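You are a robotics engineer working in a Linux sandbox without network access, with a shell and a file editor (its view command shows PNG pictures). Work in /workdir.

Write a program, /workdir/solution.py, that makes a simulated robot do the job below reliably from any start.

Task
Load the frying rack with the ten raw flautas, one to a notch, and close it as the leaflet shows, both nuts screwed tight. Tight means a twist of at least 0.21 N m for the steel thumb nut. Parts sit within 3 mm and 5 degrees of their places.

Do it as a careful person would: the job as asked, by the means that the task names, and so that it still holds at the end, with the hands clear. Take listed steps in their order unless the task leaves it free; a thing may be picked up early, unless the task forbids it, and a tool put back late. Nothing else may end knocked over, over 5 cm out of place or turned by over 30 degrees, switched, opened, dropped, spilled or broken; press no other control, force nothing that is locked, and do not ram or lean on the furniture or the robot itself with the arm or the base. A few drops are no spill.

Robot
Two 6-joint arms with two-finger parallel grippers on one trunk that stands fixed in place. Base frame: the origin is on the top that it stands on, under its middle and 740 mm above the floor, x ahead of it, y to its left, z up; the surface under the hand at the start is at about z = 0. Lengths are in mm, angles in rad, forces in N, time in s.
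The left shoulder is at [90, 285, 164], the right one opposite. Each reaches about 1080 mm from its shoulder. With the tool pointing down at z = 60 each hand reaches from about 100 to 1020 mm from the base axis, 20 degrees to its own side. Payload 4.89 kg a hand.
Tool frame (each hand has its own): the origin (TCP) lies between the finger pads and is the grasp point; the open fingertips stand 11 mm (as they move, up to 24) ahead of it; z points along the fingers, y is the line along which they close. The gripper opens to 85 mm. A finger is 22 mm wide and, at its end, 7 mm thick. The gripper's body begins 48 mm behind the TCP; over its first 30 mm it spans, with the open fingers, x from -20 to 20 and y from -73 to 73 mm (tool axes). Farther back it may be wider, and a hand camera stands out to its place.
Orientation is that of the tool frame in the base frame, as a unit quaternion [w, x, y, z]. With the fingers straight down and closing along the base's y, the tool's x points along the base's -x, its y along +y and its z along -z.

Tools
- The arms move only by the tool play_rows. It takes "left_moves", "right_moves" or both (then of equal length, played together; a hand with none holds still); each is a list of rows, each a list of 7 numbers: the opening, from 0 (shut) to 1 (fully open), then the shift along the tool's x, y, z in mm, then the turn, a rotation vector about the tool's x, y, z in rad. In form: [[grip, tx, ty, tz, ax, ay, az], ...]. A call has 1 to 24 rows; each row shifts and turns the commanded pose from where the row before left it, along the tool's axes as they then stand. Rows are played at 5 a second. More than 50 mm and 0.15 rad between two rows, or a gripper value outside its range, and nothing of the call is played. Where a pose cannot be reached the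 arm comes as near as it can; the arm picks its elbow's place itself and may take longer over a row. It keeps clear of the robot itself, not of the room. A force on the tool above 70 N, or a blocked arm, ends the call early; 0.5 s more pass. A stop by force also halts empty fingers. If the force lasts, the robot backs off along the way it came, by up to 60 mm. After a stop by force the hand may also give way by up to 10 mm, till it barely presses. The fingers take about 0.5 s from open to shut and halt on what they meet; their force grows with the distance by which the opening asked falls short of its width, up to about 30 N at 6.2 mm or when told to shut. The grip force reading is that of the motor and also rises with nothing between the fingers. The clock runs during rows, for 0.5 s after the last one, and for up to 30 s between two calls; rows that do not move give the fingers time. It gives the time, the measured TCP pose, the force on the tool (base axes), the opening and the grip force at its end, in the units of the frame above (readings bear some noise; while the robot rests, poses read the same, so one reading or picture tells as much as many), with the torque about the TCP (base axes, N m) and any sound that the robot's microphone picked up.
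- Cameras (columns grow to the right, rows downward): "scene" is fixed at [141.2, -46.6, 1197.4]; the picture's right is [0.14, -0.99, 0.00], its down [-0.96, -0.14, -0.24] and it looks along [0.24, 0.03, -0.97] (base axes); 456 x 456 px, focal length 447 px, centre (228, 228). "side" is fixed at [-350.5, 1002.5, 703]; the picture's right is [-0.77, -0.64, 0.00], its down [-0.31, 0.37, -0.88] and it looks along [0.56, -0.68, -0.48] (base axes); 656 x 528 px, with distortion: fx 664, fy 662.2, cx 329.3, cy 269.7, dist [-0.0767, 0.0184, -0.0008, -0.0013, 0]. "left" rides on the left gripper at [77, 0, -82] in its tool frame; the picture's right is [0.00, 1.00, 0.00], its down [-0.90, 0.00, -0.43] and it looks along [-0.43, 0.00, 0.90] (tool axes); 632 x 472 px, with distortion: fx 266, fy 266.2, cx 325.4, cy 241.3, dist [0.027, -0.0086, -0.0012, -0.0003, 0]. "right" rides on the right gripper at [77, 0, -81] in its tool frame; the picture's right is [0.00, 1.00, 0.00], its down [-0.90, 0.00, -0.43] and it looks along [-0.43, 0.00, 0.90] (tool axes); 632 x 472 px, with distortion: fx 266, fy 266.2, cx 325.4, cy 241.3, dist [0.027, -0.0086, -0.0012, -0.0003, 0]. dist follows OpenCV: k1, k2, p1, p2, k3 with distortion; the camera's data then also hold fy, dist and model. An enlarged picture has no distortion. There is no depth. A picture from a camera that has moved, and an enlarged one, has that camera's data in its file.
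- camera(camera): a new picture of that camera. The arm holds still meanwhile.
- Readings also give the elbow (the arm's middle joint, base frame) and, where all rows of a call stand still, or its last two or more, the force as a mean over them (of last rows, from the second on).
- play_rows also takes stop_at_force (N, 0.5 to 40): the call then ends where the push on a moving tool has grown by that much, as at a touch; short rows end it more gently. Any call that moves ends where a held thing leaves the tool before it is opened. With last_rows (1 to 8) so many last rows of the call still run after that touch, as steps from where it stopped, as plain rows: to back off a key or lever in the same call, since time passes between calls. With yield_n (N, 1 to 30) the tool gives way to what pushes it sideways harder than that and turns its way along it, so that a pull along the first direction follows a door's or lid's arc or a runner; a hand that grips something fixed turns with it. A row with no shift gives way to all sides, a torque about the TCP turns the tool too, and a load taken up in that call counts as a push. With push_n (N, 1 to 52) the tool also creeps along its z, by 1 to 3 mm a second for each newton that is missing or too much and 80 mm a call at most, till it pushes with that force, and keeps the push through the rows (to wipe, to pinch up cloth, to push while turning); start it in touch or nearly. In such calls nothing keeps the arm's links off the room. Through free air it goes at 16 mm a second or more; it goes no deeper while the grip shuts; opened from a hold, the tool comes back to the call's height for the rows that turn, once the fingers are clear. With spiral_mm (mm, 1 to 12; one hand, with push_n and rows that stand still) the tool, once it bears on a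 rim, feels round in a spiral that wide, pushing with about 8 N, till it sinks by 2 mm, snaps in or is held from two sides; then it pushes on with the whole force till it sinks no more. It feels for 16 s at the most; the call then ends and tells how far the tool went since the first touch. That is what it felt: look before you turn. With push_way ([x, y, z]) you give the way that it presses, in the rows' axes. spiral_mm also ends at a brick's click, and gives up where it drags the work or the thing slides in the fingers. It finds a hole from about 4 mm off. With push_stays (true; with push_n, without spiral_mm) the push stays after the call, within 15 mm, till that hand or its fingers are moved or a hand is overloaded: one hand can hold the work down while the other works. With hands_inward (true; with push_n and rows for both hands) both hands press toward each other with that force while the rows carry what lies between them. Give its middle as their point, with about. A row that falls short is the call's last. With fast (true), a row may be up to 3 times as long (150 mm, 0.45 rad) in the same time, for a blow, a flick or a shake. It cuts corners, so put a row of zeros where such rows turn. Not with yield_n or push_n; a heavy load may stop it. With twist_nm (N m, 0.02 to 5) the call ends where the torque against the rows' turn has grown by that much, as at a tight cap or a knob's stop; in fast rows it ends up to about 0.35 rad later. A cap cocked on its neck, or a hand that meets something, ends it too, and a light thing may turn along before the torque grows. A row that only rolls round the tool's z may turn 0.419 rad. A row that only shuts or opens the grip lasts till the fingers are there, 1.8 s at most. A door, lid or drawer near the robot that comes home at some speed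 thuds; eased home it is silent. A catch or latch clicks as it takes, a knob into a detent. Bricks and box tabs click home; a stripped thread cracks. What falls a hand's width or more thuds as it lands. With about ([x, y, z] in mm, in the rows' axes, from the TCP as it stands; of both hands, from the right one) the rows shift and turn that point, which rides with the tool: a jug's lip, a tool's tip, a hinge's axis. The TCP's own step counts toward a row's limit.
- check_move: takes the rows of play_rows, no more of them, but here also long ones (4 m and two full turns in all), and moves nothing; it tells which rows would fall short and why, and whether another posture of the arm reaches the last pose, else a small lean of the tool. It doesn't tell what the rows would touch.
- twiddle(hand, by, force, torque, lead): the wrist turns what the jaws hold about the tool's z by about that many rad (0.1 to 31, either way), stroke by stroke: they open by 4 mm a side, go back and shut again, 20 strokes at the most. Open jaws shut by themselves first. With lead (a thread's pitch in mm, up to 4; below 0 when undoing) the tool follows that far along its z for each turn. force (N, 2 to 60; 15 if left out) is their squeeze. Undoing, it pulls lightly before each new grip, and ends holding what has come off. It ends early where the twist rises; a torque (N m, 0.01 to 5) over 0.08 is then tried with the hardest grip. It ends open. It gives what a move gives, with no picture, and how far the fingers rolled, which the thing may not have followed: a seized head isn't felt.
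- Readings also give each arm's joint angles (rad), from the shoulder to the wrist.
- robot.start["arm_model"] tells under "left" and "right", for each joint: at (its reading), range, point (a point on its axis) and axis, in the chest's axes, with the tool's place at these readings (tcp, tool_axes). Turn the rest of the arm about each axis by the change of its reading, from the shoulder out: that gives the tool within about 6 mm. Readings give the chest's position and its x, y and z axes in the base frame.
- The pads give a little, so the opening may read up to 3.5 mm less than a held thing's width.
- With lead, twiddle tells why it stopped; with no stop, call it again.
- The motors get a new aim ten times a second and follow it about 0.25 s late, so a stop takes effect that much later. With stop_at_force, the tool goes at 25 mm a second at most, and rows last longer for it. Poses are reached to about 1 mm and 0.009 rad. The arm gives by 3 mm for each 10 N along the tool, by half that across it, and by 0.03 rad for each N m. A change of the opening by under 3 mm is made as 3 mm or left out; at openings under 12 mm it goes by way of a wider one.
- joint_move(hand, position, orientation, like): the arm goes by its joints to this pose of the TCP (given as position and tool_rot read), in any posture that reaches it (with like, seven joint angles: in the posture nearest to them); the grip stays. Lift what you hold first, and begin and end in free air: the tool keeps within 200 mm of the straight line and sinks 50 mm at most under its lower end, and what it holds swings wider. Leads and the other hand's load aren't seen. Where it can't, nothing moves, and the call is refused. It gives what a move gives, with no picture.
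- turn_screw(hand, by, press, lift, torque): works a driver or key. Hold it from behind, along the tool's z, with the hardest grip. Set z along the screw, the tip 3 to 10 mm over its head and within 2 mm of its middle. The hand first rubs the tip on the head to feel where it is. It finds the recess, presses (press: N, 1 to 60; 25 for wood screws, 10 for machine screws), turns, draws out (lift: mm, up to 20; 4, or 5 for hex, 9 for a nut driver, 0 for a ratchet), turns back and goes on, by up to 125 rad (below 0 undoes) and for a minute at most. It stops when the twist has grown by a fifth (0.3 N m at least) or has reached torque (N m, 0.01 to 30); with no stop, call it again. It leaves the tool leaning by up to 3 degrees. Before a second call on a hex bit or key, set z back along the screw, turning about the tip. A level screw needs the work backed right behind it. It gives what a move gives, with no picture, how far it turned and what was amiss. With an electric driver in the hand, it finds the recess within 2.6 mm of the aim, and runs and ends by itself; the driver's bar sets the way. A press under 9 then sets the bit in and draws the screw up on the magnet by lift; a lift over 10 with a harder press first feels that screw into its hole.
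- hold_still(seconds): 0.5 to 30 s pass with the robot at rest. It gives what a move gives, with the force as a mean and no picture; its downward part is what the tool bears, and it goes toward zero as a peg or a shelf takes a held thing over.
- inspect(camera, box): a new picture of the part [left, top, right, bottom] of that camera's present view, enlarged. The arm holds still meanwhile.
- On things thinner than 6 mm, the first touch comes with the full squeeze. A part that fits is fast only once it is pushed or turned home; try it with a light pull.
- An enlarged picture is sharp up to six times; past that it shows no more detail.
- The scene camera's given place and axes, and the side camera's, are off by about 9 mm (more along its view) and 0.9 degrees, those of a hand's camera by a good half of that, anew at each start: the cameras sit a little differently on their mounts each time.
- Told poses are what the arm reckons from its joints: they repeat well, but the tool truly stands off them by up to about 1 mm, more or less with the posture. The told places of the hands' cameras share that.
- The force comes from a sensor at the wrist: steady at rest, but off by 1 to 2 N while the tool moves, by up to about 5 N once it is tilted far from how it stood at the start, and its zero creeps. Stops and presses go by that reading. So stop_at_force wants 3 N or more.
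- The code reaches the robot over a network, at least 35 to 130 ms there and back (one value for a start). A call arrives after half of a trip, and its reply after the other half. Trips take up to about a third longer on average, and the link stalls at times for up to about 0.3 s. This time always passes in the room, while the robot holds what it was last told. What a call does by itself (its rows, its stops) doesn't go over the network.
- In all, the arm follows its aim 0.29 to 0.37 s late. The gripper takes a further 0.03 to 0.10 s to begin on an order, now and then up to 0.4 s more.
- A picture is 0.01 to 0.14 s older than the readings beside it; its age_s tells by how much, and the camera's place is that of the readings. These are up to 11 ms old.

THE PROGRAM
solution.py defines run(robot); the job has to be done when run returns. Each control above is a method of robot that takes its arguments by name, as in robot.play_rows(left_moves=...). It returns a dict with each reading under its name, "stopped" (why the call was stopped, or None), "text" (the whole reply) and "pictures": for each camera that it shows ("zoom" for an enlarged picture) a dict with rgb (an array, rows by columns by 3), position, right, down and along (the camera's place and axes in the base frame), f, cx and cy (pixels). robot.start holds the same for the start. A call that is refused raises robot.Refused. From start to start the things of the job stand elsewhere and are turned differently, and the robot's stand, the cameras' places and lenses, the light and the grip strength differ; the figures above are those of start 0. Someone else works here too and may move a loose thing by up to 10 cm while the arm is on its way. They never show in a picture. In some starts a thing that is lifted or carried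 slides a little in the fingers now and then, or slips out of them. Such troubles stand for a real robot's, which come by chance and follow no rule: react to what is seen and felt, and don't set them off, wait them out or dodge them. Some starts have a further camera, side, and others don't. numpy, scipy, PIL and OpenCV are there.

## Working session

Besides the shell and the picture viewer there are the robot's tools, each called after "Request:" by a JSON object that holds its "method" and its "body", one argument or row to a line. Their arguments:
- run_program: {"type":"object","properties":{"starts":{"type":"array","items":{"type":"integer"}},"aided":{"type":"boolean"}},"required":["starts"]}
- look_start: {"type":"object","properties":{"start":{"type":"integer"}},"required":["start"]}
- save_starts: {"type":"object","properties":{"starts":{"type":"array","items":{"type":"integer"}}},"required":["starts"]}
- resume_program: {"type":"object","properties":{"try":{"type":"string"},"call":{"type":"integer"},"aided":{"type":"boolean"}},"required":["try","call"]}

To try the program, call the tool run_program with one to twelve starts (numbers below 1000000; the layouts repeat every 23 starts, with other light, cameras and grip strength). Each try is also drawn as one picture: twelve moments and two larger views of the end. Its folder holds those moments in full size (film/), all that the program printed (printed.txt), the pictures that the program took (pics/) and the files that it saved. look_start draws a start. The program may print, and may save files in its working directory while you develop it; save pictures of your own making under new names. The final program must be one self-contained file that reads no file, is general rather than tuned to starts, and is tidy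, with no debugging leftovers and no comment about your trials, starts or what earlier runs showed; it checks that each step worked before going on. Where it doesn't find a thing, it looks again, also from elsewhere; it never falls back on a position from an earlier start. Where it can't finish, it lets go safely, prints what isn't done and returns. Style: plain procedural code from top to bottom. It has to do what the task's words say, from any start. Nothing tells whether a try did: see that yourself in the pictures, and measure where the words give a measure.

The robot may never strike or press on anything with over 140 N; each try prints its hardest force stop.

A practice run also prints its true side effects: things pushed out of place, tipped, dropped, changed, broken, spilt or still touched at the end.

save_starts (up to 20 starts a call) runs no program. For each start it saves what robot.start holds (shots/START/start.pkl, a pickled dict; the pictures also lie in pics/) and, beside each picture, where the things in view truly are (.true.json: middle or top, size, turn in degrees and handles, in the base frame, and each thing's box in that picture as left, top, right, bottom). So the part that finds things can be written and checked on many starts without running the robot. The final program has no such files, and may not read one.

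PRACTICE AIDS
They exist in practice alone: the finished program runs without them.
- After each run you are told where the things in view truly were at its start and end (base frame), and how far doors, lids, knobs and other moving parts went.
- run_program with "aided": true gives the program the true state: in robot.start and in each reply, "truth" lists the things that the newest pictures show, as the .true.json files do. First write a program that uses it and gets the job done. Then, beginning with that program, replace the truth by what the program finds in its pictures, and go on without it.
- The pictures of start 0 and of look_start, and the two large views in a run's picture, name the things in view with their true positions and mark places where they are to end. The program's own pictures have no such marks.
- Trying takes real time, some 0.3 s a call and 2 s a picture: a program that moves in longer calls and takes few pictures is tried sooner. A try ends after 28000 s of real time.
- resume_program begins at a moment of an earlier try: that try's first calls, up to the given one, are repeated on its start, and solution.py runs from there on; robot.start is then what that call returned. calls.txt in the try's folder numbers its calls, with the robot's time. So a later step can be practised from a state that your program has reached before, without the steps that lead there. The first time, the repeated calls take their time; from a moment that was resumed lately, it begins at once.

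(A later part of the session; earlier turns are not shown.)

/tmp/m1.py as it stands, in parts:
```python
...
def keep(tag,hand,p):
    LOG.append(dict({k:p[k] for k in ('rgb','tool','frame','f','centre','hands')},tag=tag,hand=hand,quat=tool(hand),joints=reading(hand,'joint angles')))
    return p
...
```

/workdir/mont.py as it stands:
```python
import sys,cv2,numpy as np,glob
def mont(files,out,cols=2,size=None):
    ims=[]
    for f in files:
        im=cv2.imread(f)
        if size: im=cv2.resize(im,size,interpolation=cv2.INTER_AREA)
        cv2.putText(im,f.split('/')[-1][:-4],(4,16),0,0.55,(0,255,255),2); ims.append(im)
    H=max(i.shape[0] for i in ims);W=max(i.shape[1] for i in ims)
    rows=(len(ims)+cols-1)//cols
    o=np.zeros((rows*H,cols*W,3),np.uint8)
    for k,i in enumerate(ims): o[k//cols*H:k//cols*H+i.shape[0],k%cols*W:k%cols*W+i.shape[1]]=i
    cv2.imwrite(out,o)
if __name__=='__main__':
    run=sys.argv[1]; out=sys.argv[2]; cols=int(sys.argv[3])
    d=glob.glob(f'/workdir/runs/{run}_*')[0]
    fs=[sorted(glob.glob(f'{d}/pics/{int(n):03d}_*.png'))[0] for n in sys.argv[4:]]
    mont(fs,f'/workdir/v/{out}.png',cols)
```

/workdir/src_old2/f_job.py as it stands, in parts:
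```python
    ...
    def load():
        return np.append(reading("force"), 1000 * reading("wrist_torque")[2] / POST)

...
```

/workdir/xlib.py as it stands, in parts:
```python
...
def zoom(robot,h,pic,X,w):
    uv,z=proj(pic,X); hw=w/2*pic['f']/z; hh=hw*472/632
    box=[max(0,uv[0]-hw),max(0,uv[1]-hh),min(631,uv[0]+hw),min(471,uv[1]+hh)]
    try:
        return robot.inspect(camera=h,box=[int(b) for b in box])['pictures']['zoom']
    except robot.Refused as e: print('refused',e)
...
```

View /workdir/sheet_end.png

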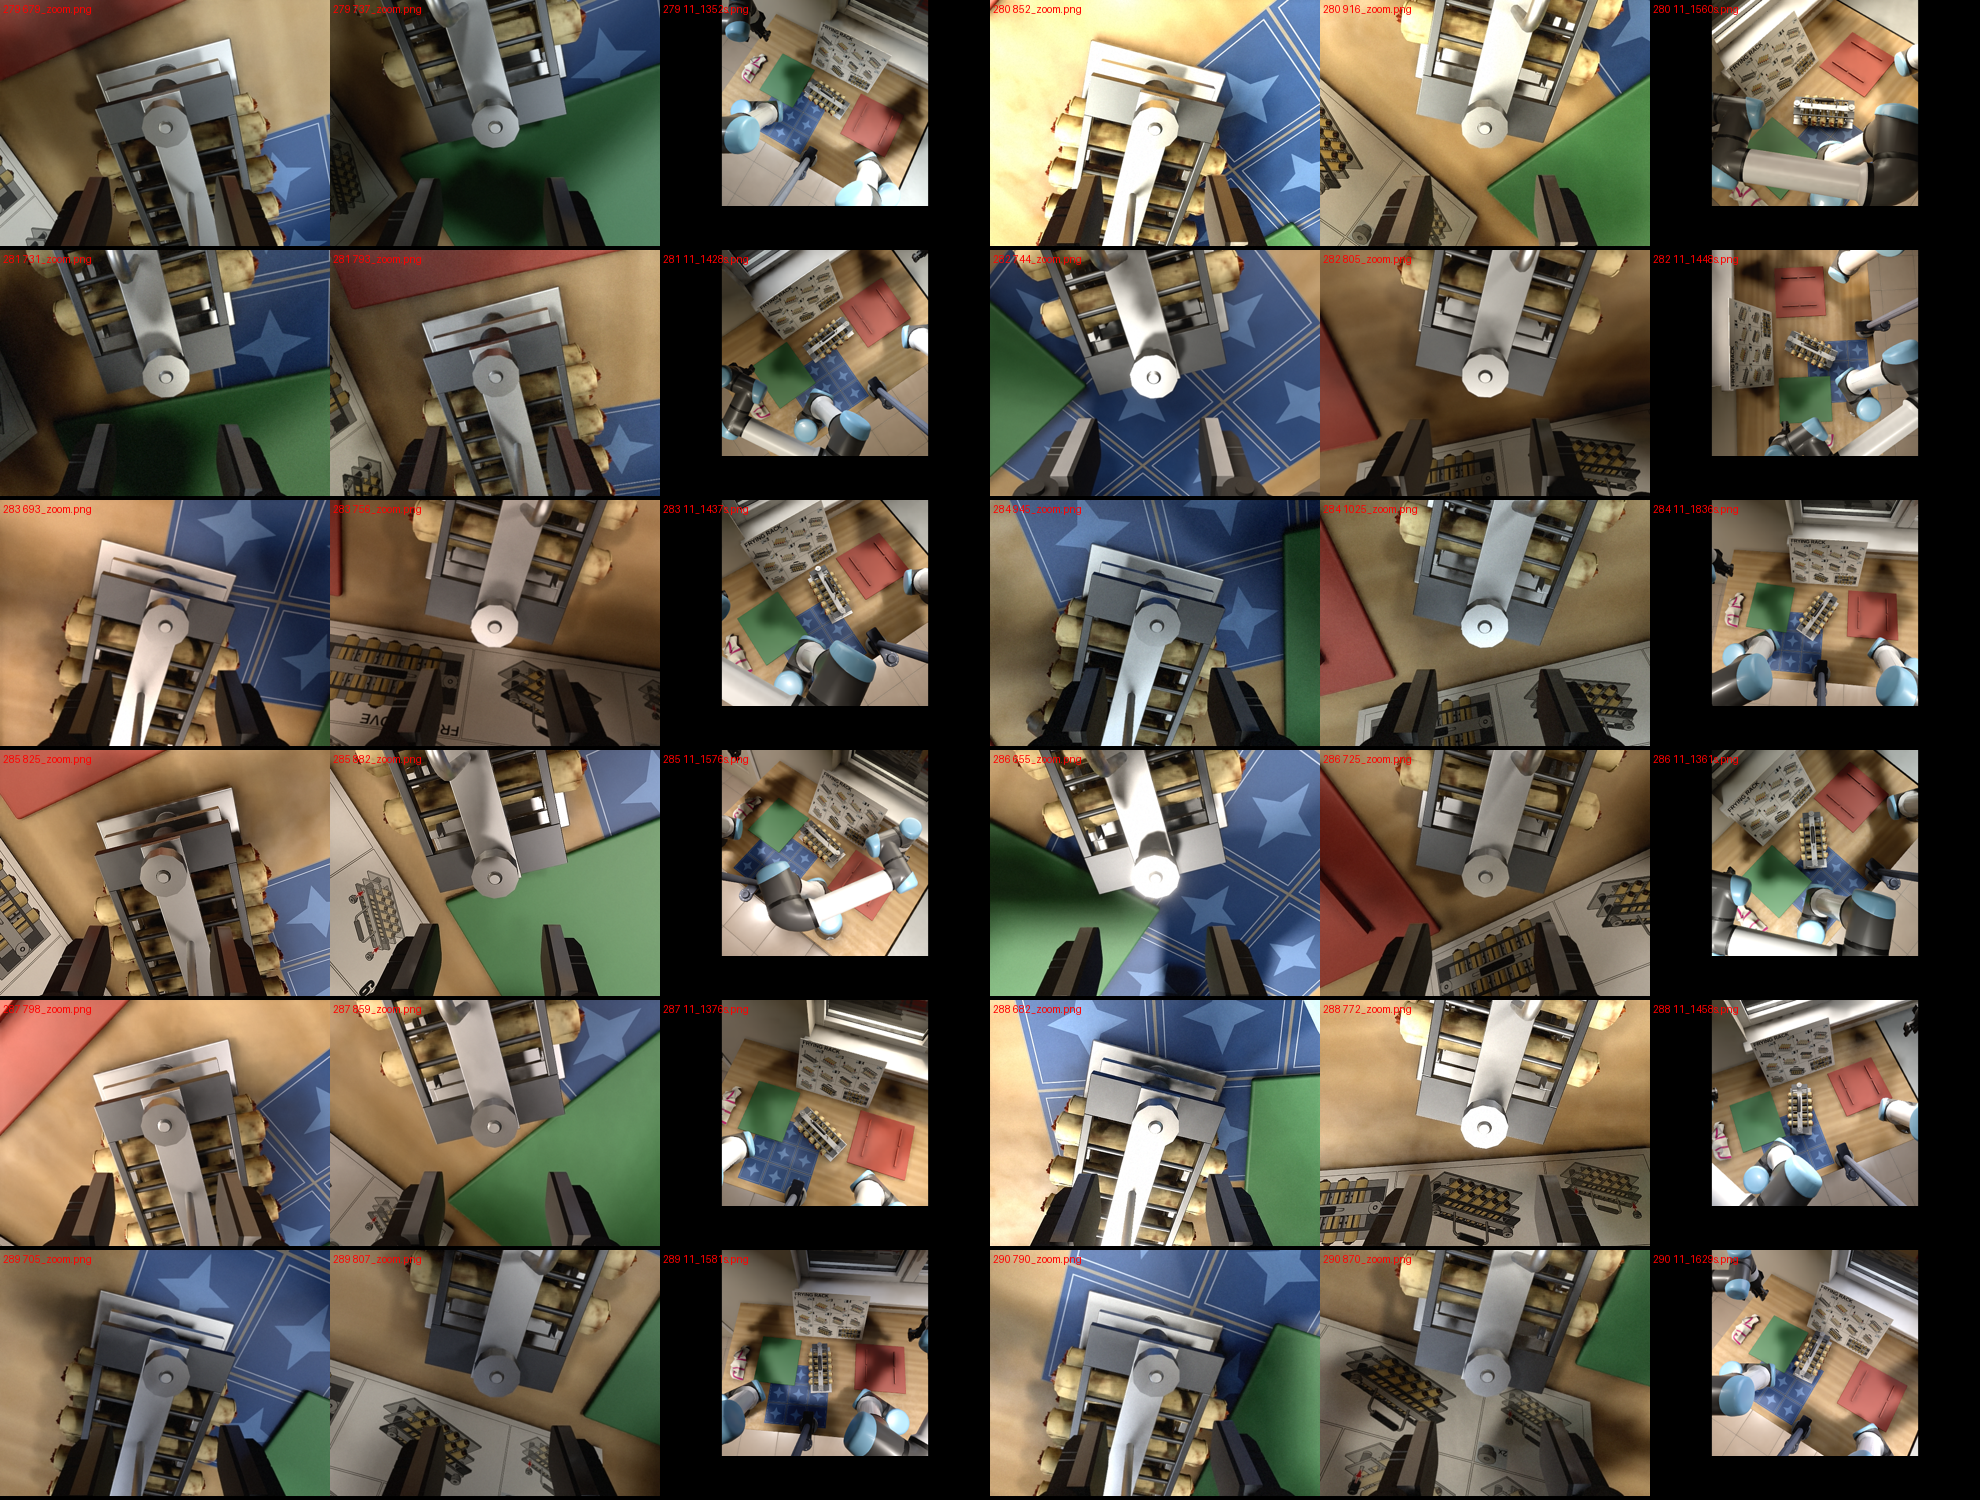

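View /workdir/runs/068_start284/film.png

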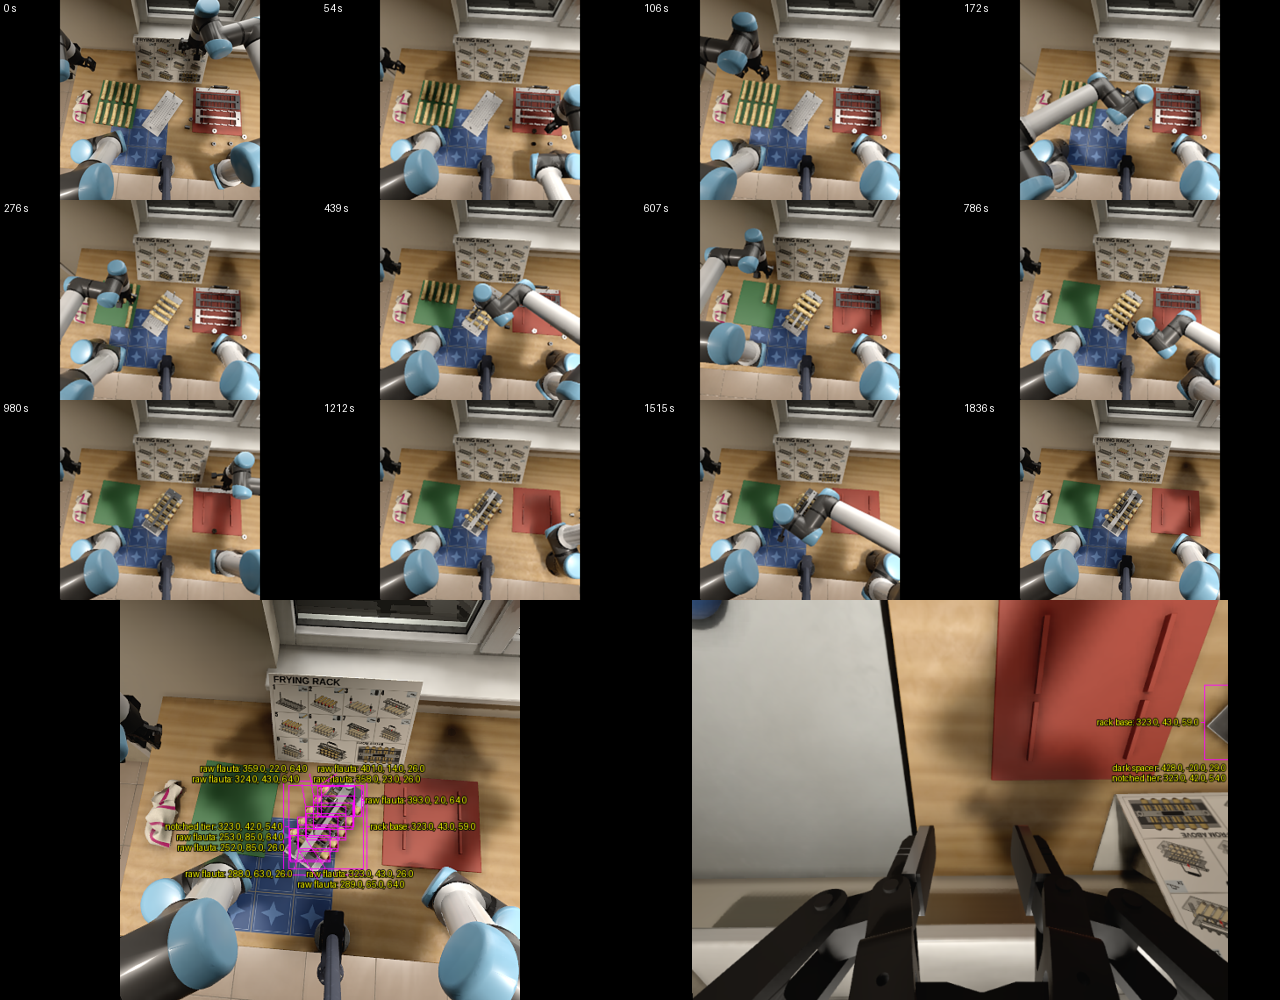

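```bash
cd /workdir && python3 - <<'EOF'
import glob,json,numpy as np
from mont import mont
fs=sorted(glob.glob('runs/068_start284/pics/*zoom.png'),key=lambda f:int(f.split('/')[-1].split('_')[0]))
tgt=np.array([393,2,26.]); keep=[]
for f in fs:
    j=json.load(open(f[:-3]+'json')); R=np.array([j['right'],j['down'],j['along']]); p=R@(tgt-j['position'])
    u,v=j['cx']+j['f']*p[0]/p[2],j['cy']+j['f']*p[1]/p[2]
    if 20<u<612 and 20<v<452: keep.append(f)
print(len(fs),[int(f.split('/')[-1].split('_')[0]) for f in keep])
EOF
grep -v -E "check_move|inspect" runs/068_start284/calls.txt | wc -l
```

```text
170 [6, 11, 16, 20, 25, 30, 35, 45, 67, 71, 76, 81, 85, 90, 95, 119, 123, 129, 148, 151, 157, 175, 179, 184, 202, 206, 211, 229, 237, 256, 290, 292, 304, 319, 321, 343, 362, 364, 370, 387, 389, 394, 411, 413, 418, 435, 437, 443, 459, 461, 467, 485, 514, 534, 599, 601, 618, 634, 636, 651, 667, 669, 682, 858, 875, 920, 922, 951, 956, 1000, 1002, 1012, 1018, 1025]
560
```

```bash
cd /workdir && cat > track284.py <<'EOF'
import glob,json,numpy as np,cv2,sys
d='runs/068_start284/pics/'
a=np.radians(-30.8); u=np.array([np.cos(a),np.sin(a),0]); w=np.array([-u[1],u[0],0]); c=np.array([323,43,26.])
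ims=[]
for n in map(int,sys.argv[1:]):
    f=d+'%03d_zoom.png'%n; j=json.load(open(f[:-3]+'json')); R=np.array([j['right'],j['down'],j['along']])
    X,Y=np.meshgrid(np.arange(-10,150,.6),np.arange(110,-110,-.6)); P=c+X[...,None]*u+Y[...,None]*w
    p=(P-j['position'])@R.T; im=cv2.remap(cv2.imread(f),np.float32(j['cx']+j['f']*p[...,0]/p[...,2]),np.float32(j['cy']+j['f']*p[...,1]/p[...,2]),1)
    im=np.uint8(255*(im/255.)**.75); cv2.putText(im,str(n),(4,18),0,.7,(0,255,255),2); ims.append(im)
while len(ims)%7: ims.append(0*ims[0])
cv2.imwrite('v/t284.png',np.vstack([np.hstack(ims[i:i+7]) for i in range(0,len(ims),7)]))
EOF
python3 track284.py 237 256 290 304 319 343 362 370 387 467 485 514 534 599 618 634 651 667 682 858 875 920 951 956 1000 1012 1018 1025
```

```text
(no output)
```

View /workdir/v/t284.png

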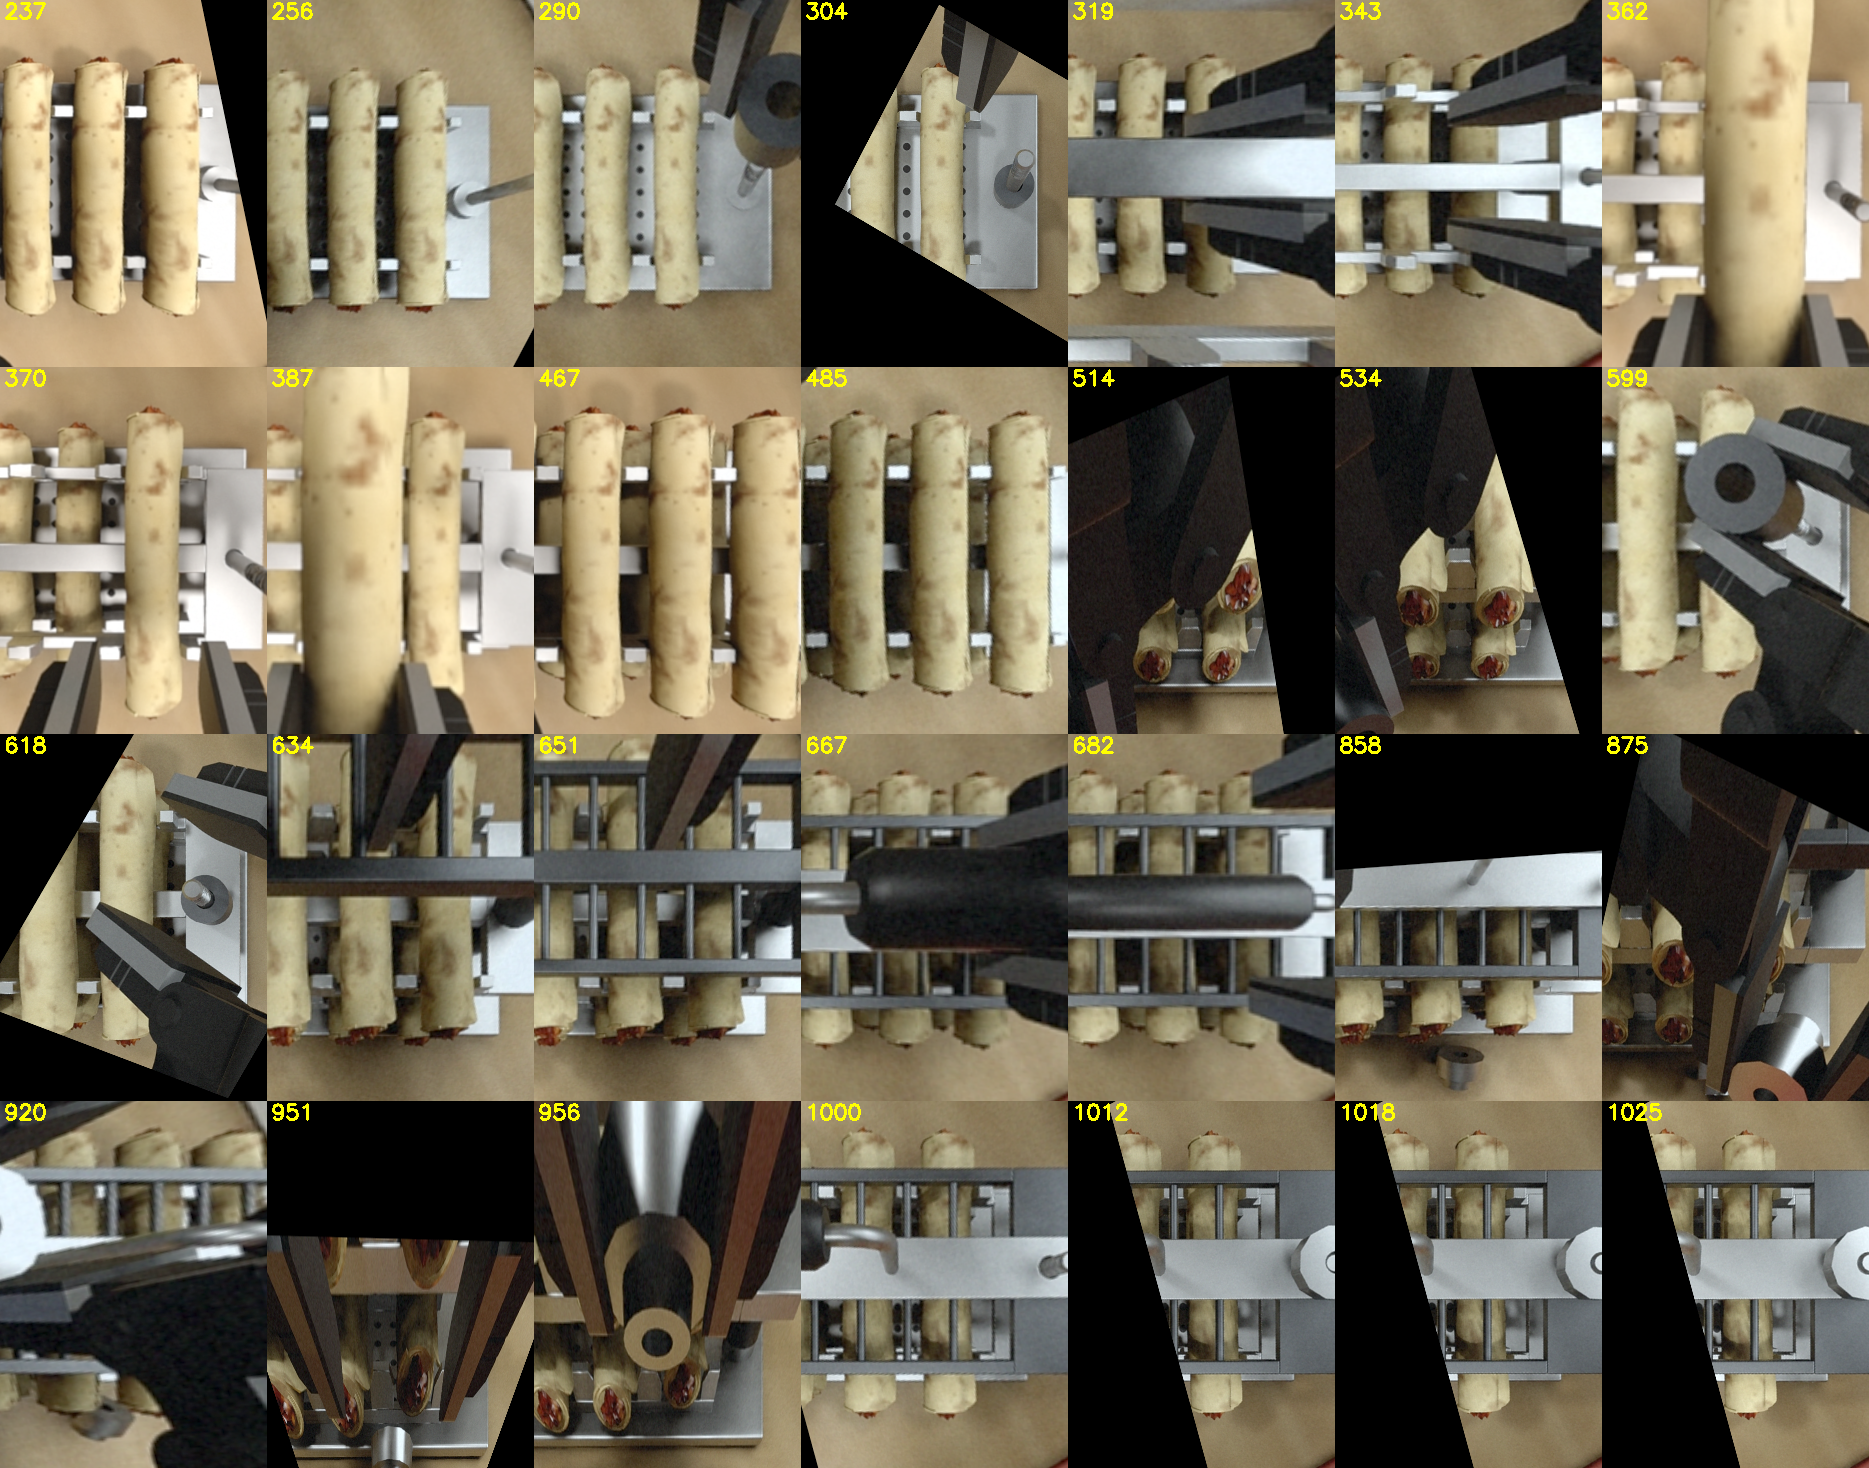

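```bash
cd /workdir && cat n266.py; echo ------; cat src/c_arms.py
```

```text
exec(open('dev.py').read())
import json,re
D='runs/058_start266/pics/'
def pic(n,width=85.):
    z=json.load(open(D+'%03d_zoom.json'%n)); rgb=cv2.imread(D+'%03d_zoom.png'%n)[...,::-1].copy()
    axes=Rotation.from_matrix(np.column_stack([z["right"],z["down"],z["along"]]))
    R=turn(*axes.as_rotvec())@turn(*-rotvec(CAMERA))
    T=shift(*np.array(z['position'])-R[:3,:3]@[77,0,-81.4])@R
    hands=[dict(s,frame=T@s["frame"],half=s["half"]+1) for s in fingers(width)]
    return dict(rgb=rgb,tool=T,frame=camera_frame(T),f=z['f'],hands=hands,centre=np.array([z['cx'],z['cy']])-0.5,n=n)
ns=sorted(int(re.search(r'/(\d+)_zoom',f).group(1)) for f in glob.glob(D+'*_zoom.png'))
S.update(hand='right',held=None,parts=[],rack=dict(kind='base',frame=shift(340,20)),floor={},mount={h:np.eye(4) for h in SIDE})
S.update({"to confirm": [], "to seek": set(), "last seen": {}, "not found": [], "searches": 0, "rack is": "lost"})
p=pic(ns[0]); c=candidates(p,'base',np.array([340.,20,0]),0); print([pose(q) for q in c[:2]])
move_rack(flat(*place_of(c[0])[:2],0,heading(c[0]['frame']))); S['parts'].append(S['rack'])
it=iter(ns[1:])
go_if_clear=lambda g: True
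shoulder=lambda: np.array([90,-285,164.])
shoot=lambda *a: pic(next(it))
calibrate(); print(S['mount']['right'],pose(S['rack']),S['floor'])
pickle.dump(dict(S),open('/tmp/s266.pkl','wb'))
for n in (1166,1168,1178,1182,1187,1189,1194,1206,1208):
    p=pic(n); print(n,p['tool'][:3,3],lean_and_yaw(p['tool']),centre_of(p,14))
------
# ---------------------------------------------------------------- the arms
SIDE = {"right": 1.0, "left": -1.0}
FULL_OPENING = 85.0
WRIST_TO_TCP, WRIST_OUT, WRIST_SIDE = 242.0, 100.0, 133.5
CAMERA = shift(77, 0, -82) @ turn(y=-0.444) @ turn(z=np.pi / 2)  # as told, in the tool's frame
TABLE = box(-500, 1500, -1500, 1500, -100, 0)
BACK_WALL = dict(box(0, 400, -1500, 1500, -300, 900), frame=shift(515) @ turn(y=0.47) @ shift(200, 0, 300))
CAMERA_STAND = [rod(np.eye(4), 58, 0, 90), box(-135, 80, -35, 35, 80, 125), rod(turn(y=-0.25), 55, 100, 1200)]
RACK_ROOM = box(60, 600, -350, 400, 0, POST_TOP)


def call(name, **arguments):
    try:
        reply = getattr(S["robot"], name)(**arguments)
    except S["robot"].Refused as refusal:
        raise Setback("%s was refused: %s" % (name, refusal))
    if "left_position" in reply:
        S["reading"] = reply
    if S["held"]:
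        S["held"]["frame"] = tool() @ S["held"]["in hand"]
    return reply


def reading(name):
    """A reading of the hand that is at work."""
    return np.array(S["reading"][S["hand"] + "_" + name], float)


def tool():
    return shift(*reading("position")) @ turn(*Rotation.from_quat(np.roll(reading("tool_rot"), -1)).as_rotvec())


def shoulder():
    return S["shoulders"][S["hand"]]


def posture(T):
    """The arm's swing and the wrist's roll at a tool frame, and the wrist's joints; None where it can't get there."""
    mirror = np.array([1, SIDE[S["hand"]], 1])
    along, across = T[:3, 2] * mirror, T[:3, 1] * mirror * mirror[1]
    wrist = (T[:3, 3] - shoulder()) * mirror - WRIST_TO_TCP * along
    if norm(wrist[:2]) < WRIST_SIDE + 25:
        return None
    swing = np.arctan2(wrist[1], wrist[0]) - np.arcsin(WRIST_SIDE / norm(wrist[:2]))
    side = np.array([-np.sin(swing), np.cos(swing), 0])
    axis = unit(np.cross(along, side))
    zero = unit(side - along * (side @ along))
    roll = np.arctan2(np.cross(zero, across) @ along, zero @ across)
    joints = np.array([wrist, wrist - WRIST_OUT * axis, wrist - WRIST_OUT * axis - WRIST_SIDE * side])
    if abs(roll) > 2.95 or not 145 < norm(joints[2]) < 800:
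        return None
    return swing, roll, shoulder() + joints * mirror


def fingertip(width):
    return np.interp(width, [20, 26, 38, 60, 85], [24, 23.4, 22, 18.5, 11])


def fingers(width):
    """The gripper as far as its camera sees it, in the tool's frame."""
    tip, y = fingertip(width), width / 2
    steps = [(11, y, y + 7, tip - 7, tip), (11, y, y + 13.5, tip - 28, tip - 7), (11, y, y + 19, tip - 37, tip - 28),
             (20, 7, y + 30, tip - 48, tip - 37), (20, 7, y / 2 + 46, -40, tip - 48), (20, 7, y / 4 + 62, -75, -40)]
    return [box(-x, x, s * y0, s * y1, z0, z1) for x, y0, y1, z0, z1 in steps for s in (-1, 1)]


def skin(solids, step):
    """Points all over the surface of solids."""
    points = []
    for solid in solids:
        half = solid["half"]
        p = np.stack(np.meshgrid(*[np.linspace(-h, h, int(2 * h / step) + 2) for h in half]), -1).reshape(-1, 3)
        p = p[(abs(p) > half - 0.01).any(1)]
        if solid["round"]:
            p[:, :2] = unit(p[:, :2]) * abs(p[:, :2]).max(1)[:, None]
        points.append(apply(solid["frame"], p))
    return np.concatenate(points)


@functools.lru_cache(None)
def hand_skin(width):
    palm = [box(-30, 30, -40, 40, -95, -48)]
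    body = [rod(np.eye(4), 42, -200, -95), box(62, 102, -22, 22, -112, -77), box(30, 80, -16, 16, -126, -100)]
    return np.concatenate([skin(fingers(width)[:6], 4), skin(fingers(width)[6:] + palm, 6), skin(body, 11)])


@functools.lru_cache(None)
def kind_skin(kind):
    return skin(SHAPES[kind], 5 if kind in ("spacer", "nut", "flauta") else 9)


def part_skin(part):
    return apply(part["frame"], kind_skin(part["kind"]))


def gap(points, solids, most=30.0):
    """The least distance between points and solids, up to most."""
    tree = cKDTree(points) if len(solids) > 12 else None
    for solid in solids:
        near = points
        if tree and norm(solid["half"]) < 200:
            near = points[tree.query_ball_point(solid["frame"][:3, 3], max(norm(solid["half"]) + most, 0))]
        if len(near):
            most = min(most, distance(solid, near).min())
    return most


def obstacles(*left_out):
    """The solids of all that the hand may hit, the table first."""
    feet = [dict(rod(shift(x, y), 68, 0, 230), own=True) for x, y, _ in S["shoulders"].values()]
    return [TABLE, BACK_WALL] + CAMERA_STAND + feet + solids_but(S["held"], *left_out)


def clearance(T, width, solids, loaded=False):
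    """How far the hand, its wrist and maybe its load keep from solids at a tool frame; below 0 if they hit or the
    arm can't get there."""
    arm, points = posture(T), hand_skin(round(width))
    if arm is None:
        return -99.0
    if loaded and S["held"]:
        points = np.concatenate([points, apply(S["held"]["in hand"], kind_skin(S["held"]["kind"]))])
    return min(gap(apply(T, points), solids), gap(arm[2], [s for s in solids if "own" not in s], 92.0) - 62)


def path(start, end, step):
    """Tool frames along a straight way that bends round the arm's own foot and keeps the wrist from winding up."""
    def frame(share):
        p = a + share * (b - a)
        p[:2] *= max(1.0, min(norm(a[:2]), norm(b[:2])) / norm(p[:2]))
        return shift(*shoulder() + p) @ turn(*lean0 + share * (lean1 - lean0)) @ turn(z=yaw0 + share * swing) @ DOWN

    def longest_step(n):
        frames = [frame(i / n) for i in range(n + 1)]
        steps = [inverse(T) @ after for T, after in zip(frames, frames[1:])]
        return max(max(norm(T[:3, 3]), 320 * norm(rotvec(T))) for T in steps)

    (lean0, yaw0), (lean1, yaw1) = lean_and_yaw(start), lean_and_yaw(end)
    arms = posture(start), posture(end)
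    about = SIDE[S["hand"]] * (arms[1][0] - arms[0][0] - arms[1][1] + arms[0][1]) if all(arms) else 0.0
    swing = about + wrap(yaw1 - yaw0 - about)
    a, b = start[:3, 3] - shoulder(), end[:3, 3] - shoulder()
    n = int(np.ceil(24 * longest_step(24) / step - 0.01))
    while 24 < n < 1000 and longest_step(n) > 1.05 * step:
        n += n // 4
    return [frame(i / n) for i in range(1, n + 1)]


def route(stations, step):
    stations = [aim()] + list(stations)
    return [frame for a, b in zip(stations, stations[1:]) for frame in path(a, b, step)]


def aim():
    """The tool frame that the arm was last told to take; the one that it reads strays a little from it."""
    return S["aim"].setdefault(S["hand"], tool())


def reckon(share):
    """Brings the aim nearer to the reading by a share, or onto it where the two can't belong together."""
    error = inverse(aim()) @ tool()
    if norm(error[:3, 3]) > 2.2 or norm(rotvec(error)) > 0.02:
        share = 1.0
    S["aim"][S["hand"]] = aim() @ shift(*share * error[:3, 3]) @ turn(*share * rotvec(error))


def rows_for(frames):
    steps = [inverse(a) @ b for a, b in zip([aim()] + frames, frames)]
    grip = S["opening"][S["hand"]] / FULL_OPENING
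    return [[grip, *map(float, step[:3, 3]), *map(float, rotvec(step))] for step in steps]


def play(frames, **options):
    """Moves the hand through frames, one to a row. Gives whether a force stopped it."""
    frames, stopped = frames + (frames[-1:] or [aim()]), False
    while frames and not stopped:
        batch, frames = frames[:24], frames[24:]
        way = unit(batch[-1][:3, 3] - aim()[:3, 3])
        reply = call("play_rows", **{S["hand"] + "_moves": rows_for(batch)}, **options)
        stopped, short = bool(reply["stopped"]), tool()[:3, 3] - batch[-1][:3, 3]
        S["aim"][S["hand"]] = shift(*way * (way @ short)) @ batch[-1] if stopped else batch[-1]
        if stopped:
            reckon(0.0)
        elif norm(short) > 7 or any("out of reach" in key for key in reply):
            reckon(1.0)
            raise FellShort("the arm can't get where it was sent")
    if S["held"] and not holds(S["held"]):
        raise Setback("the %s left the fingers" % S["held"]["kind"])
    return stopped


def move(*stations):
    """Moves the hand through free air, straight from station to station."""
    for _ in range(2):
        if play(route(stations, 30.0 if S["held"] else 44.0)):
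            raise Setback("the hand was stopped on its way")
        reckon(0.4)
        if norm(tool()[:3, 3] - stations[-1][:3, 3]) < 3:
            return
        stations = stations[-1:]
    raise Setback("the hand didn't get where it was sent")


def raised(T, z):
    return shift(z=max(z - T[2, 3], 0)) @ T


def passes(*stations):
    """Whether the arm, with the fingers as they now stand, gets through these tool frames clear of the robot itself.
    A check takes 24 frames of the way; they lie closest at its ends."""
    frames = route(stations, 14.0)
    picks = np.unique(np.ceil(len(frames) * np.sin(np.linspace(0, np.pi / 2, 25)) ** 2))[1:]
    rows = rows_for([frames[int(pick) - 1] for pick in picks])
    return not rows or not any("fall short" in key for key in call("check_move", **{S["hand"] + "_moves": rows}))


def reachable(*stations):
    """Whether the hand gets to these tool frames by a high way."""
    return passes(raised(aim(), 230), raised(stations[0], 230), *stations)


def clear_way(goal):
    """The stations of the lowest way to a tool frame that is clear, wherever the rack may have got to."""
    start, solids, tight = aim(), obstacles() + [RACK_ROOM], []
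    open_air = pointing([400, -300 * SIDE[S["hand"]], 330], 0)
    heights = [z for z in range(70, 440, 20) if z > min(start[2, 3], goal[2, 3], 420) - 20]
    for z, via in [(z, []) for z in heights] + [(230, [open_air])]:
        way, least = [raised(start, z), *via, raised(goal, z)], 30.0
        for T in way[:1] + [T for a, b in zip(way, way[1:]) for T in path(a, b, 35.0)]:
            least = min(least, clearance(T, S["opening"][S["hand"]], solids, loaded=True))
            if least < 0:
                break
        if least <= 15:
            tight.append((least + z / 1000, way))
        elif passes(*way, goal):
            return way + [goal]
    for _, way in sorted(tight, key=lambda entry: -entry[0]):
        if way[0][2, 3] > 200 and passes(*way, goal):
            return way + [goal]
    raise Setback("the hand has no clear way")


def travel(goal):
    """Moves the hand to a tool frame by a clear way, and by a new one from where the arm falls short."""
    with contextlib.suppress(FellShort):
        return move(*clear_way(goal))
    return move(*clear_way(goal))


def feel(goal, force, step=5.0):
    """Moves the hand to a tool frame close by, in short steps. Gives whether it met something with that force."""
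    return play(route([goal], step), stop_at_force=force)


def set_opening(width):
    S["opening"][S["hand"]] = float(width)
    call("play_rows", **{S["hand"] + "_moves": [[width / FULL_OPENING, 0, 0, 0, 0, 0, 0]] * 2})


def park(wide=False):
    """Takes the hand aside; wide swings the whole arm out of the other one's way."""
    side = SIDE[S["hand"]]
    goal = pointing([190, -820 * side, 350], -1.3 * side) if wide else pointing([430, -480 * side, 330], 0)
    if norm(tool()[:3, 3] - goal[:3, 3]) > 10:
        travel(goal)


def use(hand, wide=False):
    """Puts a hand to work, with the other one out of its way."""
    S["hand"] = "left" if hand == "right" else "right"
    park(wide)
    S["hand"] = hand
```

```bash
cd /workdir && tail -32 runs/068_start284/calls.txt; cat src/a_geo.py; sed -n 75,200p src/b_shapes.py; python3 - <<'EOF'
import json,glob
f=glob.glob('/workdir/shots/*/pics/*scene*.true.json')[0]
j=json.load(open(f)); j=j if isinstance(j,list) else list(j.values())[0]
print([t for t in j if 'flauta' in str(t)][:2])
EOF
```

```text
930 1634.2 s play_rows
931 1635.5 s play_rows
932 1637.1 s play_rows
933 1637.5 s check_move
934 1637.7 s check_move
935 1641.4 s play_rows
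936 1641.5 s inspect
937 1645.8 s play_rows
938 1645.8 s inspect
939 1649.1 s play_rows
940 1651.0 s play_rows
941 1652.3 s play_rows
942 1653.7 s play_rows
943 1655.5 s play_rows
944 1718.5 s twiddle
945 1722.0 s play_rows
946 1723.0 s play_rows
947 1723.2 s inspect
948 1726.6 s play_rows
949 1729.2 s play_rows
950 1791.9 s twiddle
951 1795.4 s play_rows
952 1796.5 s play_rows
953 1796.5 s inspect
954 1799.9 s play_rows
955 1802.3 s play_rows
956 1827.4 s twiddle
957 1829.3 s play_rows
958 1830.3 s play_rows
959 1830.4 s inspect
960 1832.9 s check_move
961 1836.0 s play_rows
"""Loads the frying rack with ten flautas and closes it in the leaflet's order.

Lengths are in mm and angles in rad. A frame is a 4 x 4 matrix, in the base frame unless its name says otherwise.
"""
import contextlib
import functools
import itertools

import cv2
import numpy as np
from scipy import ndimage
from scipy.optimize import least_squares
from scipy.spatial import cKDTree
from scipy.spatial.transform import Rotation

S = {}  # all that is known about the robot and the things on the table


class GiveUp(Exception):
    """The job can't go on; the message tells why."""


class Setback(Exception):
    """A step went wrong in a way that a new attempt may mend."""


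class FellShort(Setback):
    """The arm came to the end of its reach on its way; another way may do."""


# ---------------------------------------------------------------- frames

def shift(x=0.0, y=0.0, z=0.0):
    T = np.eye(4)
    T[:3, 3] = x, y, z
    return T


def turn(x=0.0, y=0.0, z=0.0):
    T = np.eye(4)
    T[:3, :3] = Rotation.from_rotvec([x, y, z]).as_matrix()
    return T


def inverse(T):
    return np.linalg.inv(T)


def apply(T, points):
    return np.asarray(points, float) @ T[:3, :3].T + T[:3, 3]


def rotvec(T):
    return Rotation.from_matrix(T[:3, :3]).as_rotvec()


def heading(T):
    return np.arctan2(T[1, 0], T[0, 0])


def roll_of(T):
    """How far a frame is turned about its x, from having its z up."""
    return np.arctan2(T[2, 1], T[2, 2])


def wrap(angle, period=2 * np.pi):
    return (angle + period / 2) % period - period / 2


def norm(v):
    return np.linalg.norm(v, axis=-1)


def unit(v):
    return v / np.maximum(norm(v), 1e-9)[..., None]


def place_of(thing):
    """Where a part is, or the camera that took a picture."""
    return thing["frame"][:3, 3]


def flat(x, y, z, yaw=0.0):
    return shift(x, y, z) @ turn(z=yaw)


DOWN = turn(y=np.pi)


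def pointing(position, yaw, pitch=0.0):
    """A tool frame with the fingers down. At yaw 0 the camera is on the robot's side; pitch raises the camera."""
    return flat(*position, yaw) @ DOWN @ turn(y=pitch)


def lean_and_yaw(T):
    """Splits a tool's orientation into a yaw and the lean (a rotation vector) that follows it."""
    axis = np.cross([0, 0, -1.0], T[:3, 2])
    lean = unit(axis) * np.arctan2(norm(axis), -T[2, 2])
    return lean, heading(turn(*-lean) @ T @ DOWN)


def distance(solid, points):
    """How far the points lie outside a solid; below 0 inside it."""
    p = abs(within(solid, points))
    if solid["round"]:
        d = np.stack([np.hypot(p[..., 0], p[..., 1]), p[..., 2]], -1) - solid["half"][1:]
    else:
        d = p - solid["half"]
    return norm(np.maximum(d, 0)) + np.minimum(d.max(-1), 0)


def hidden(points, eye, solids, margin=-0.3):
    """Which points can't be seen from the eye; the solids count as grown by the margin."""
    out = np.zeros(len(points), bool)
    for solid in solids:
        start, half = within(solid, eye), solid["half"] + margin
        way = within(solid, points) - start + 1e-9
        a, b = (-half - start) / way, (half - start) / way
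        enter, leave = np.minimum(a, b).max(1), np.maximum(a, b).min(1)
        if solid["round"]:
            square = (way[:, :2] ** 2).sum(1)
            nearest = -way[:, :2] @ start[:2] / square
            depth = np.sqrt(np.maximum(nearest ** 2 + (half[0] ** 2 - start[:2] @ start[:2]) / square, 0))
            enter, leave = np.maximum(enter, nearest - depth), np.minimum(leave, nearest + depth)
        out |= (enter < leave) & (enter < 1) & (leave > 0)
    return out


def line(a, b, step):
    n = max(int(norm(b - a) / step), 3)
    return a + (np.arange(n)[:, None] + 0.5) / n * (b - a), np.tile(unit(b - a), (n, 1))


def circle(centre, radius, step):
    n = max(int(2 * np.pi * radius / step), 6)
    angle = np.arange(n) * 2 * np.pi / n
    cos, sin, zero = np.cos(angle), np.sin(angle), np.zeros(n)
    return centre + radius * np.stack([cos, sin, zero], 1), np.stack([-sin, cos, zero], 1)


def solid_edges(solid, eye, step):
    """The edges of one solid that face the eye, as pairs of points and their directions, in the solid's frame.
    A polished face that is seen at a glancing angle mirrors what it stands on, and doesn't show."""
    eye, half, edges = within(solid, eye), solid["half"], []
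    before = half + 0.45 * norm(eye) * solid.get("polished", False)
    for side in (-1, 1):
        face_shows = side * eye[2] > before[2]
        if face_shows:
            edges += [circle([x, y, side * half[2]], r, step / 2) for x, y, r in solid["holes"]]
        if solid["round"]:
            points, ways = circle([0, 0, side * half[2]], half[0], step * 0.7)
            shows = face_shows | (points[:, :2] @ eye[:2] > half[0] ** 2) & solid.get("sides", True)
            if solid.get("ends", True):
                edges.append((points[shows], ways[shows]))
            if solid.get("sides", True) and norm(eye[:2]) > half[0] + 0.12 * abs(eye[2]):
                angle = np.arctan2(eye[1], eye[0]) + side * np.arccos(half[0] / norm(eye[:2]))
                middle = half[0] * np.array([np.cos(angle), np.sin(angle), 0])
                edges.append(line(middle - [0, 0, half[2]], middle + [0, 0, half[2]], step))
    if not solid["round"]:
        for axis, signs in itertools.product(range(3), itertools.product((-1, 1), repeat=2)):
            corner = np.insert(signs, axis, 0)
            if (corner * eye > before).any() and half[axis] > 5 if solid.get("sides", True) else corner[2] > 0:
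                reach = np.eye(3)[axis] * half
                edges.append(line(corner * half - reach, corner * half + reach, step))
    return edges


def outline(part, eye, step, others=()):
    """Points on the edges of a part that show from the eye, and the edges' directions there."""
    solids, points, ways = solids_of([part]), [], []
    for solid in solids:
        if solid["seen"]:
            p, w = map(np.concatenate, zip(*solid_edges(solid, eye, step), np.zeros((2, 0, 3))))
            p = apply(solid["frame"], p)
            free = np.all([distance(other, p) > 0.3 for other in solids if other is not solid] + [p[:, 2] > -99], 0)
            points.append(p[free])
            ways.append(w[free] @ solid["frame"][:3, :3].T)
    points, ways = np.concatenate(points), np.concatenate(ways)
    shows = ~hidden(points, eye, solids + list(others))
    return points[shows], ways[shows]Traceback (most recent call last):
  File "<stdin>", line 4, in <module>
TypeError: 'float' object is not iterable
```

Request:
{"method": "save_starts", "body": {
  "starts": [284]
}}

```text
shots/284: start.pkl, pics/000_scene.true.json, pics/000_right.true.json, pics/000_left.true.json, pics/000_side.true.json
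```

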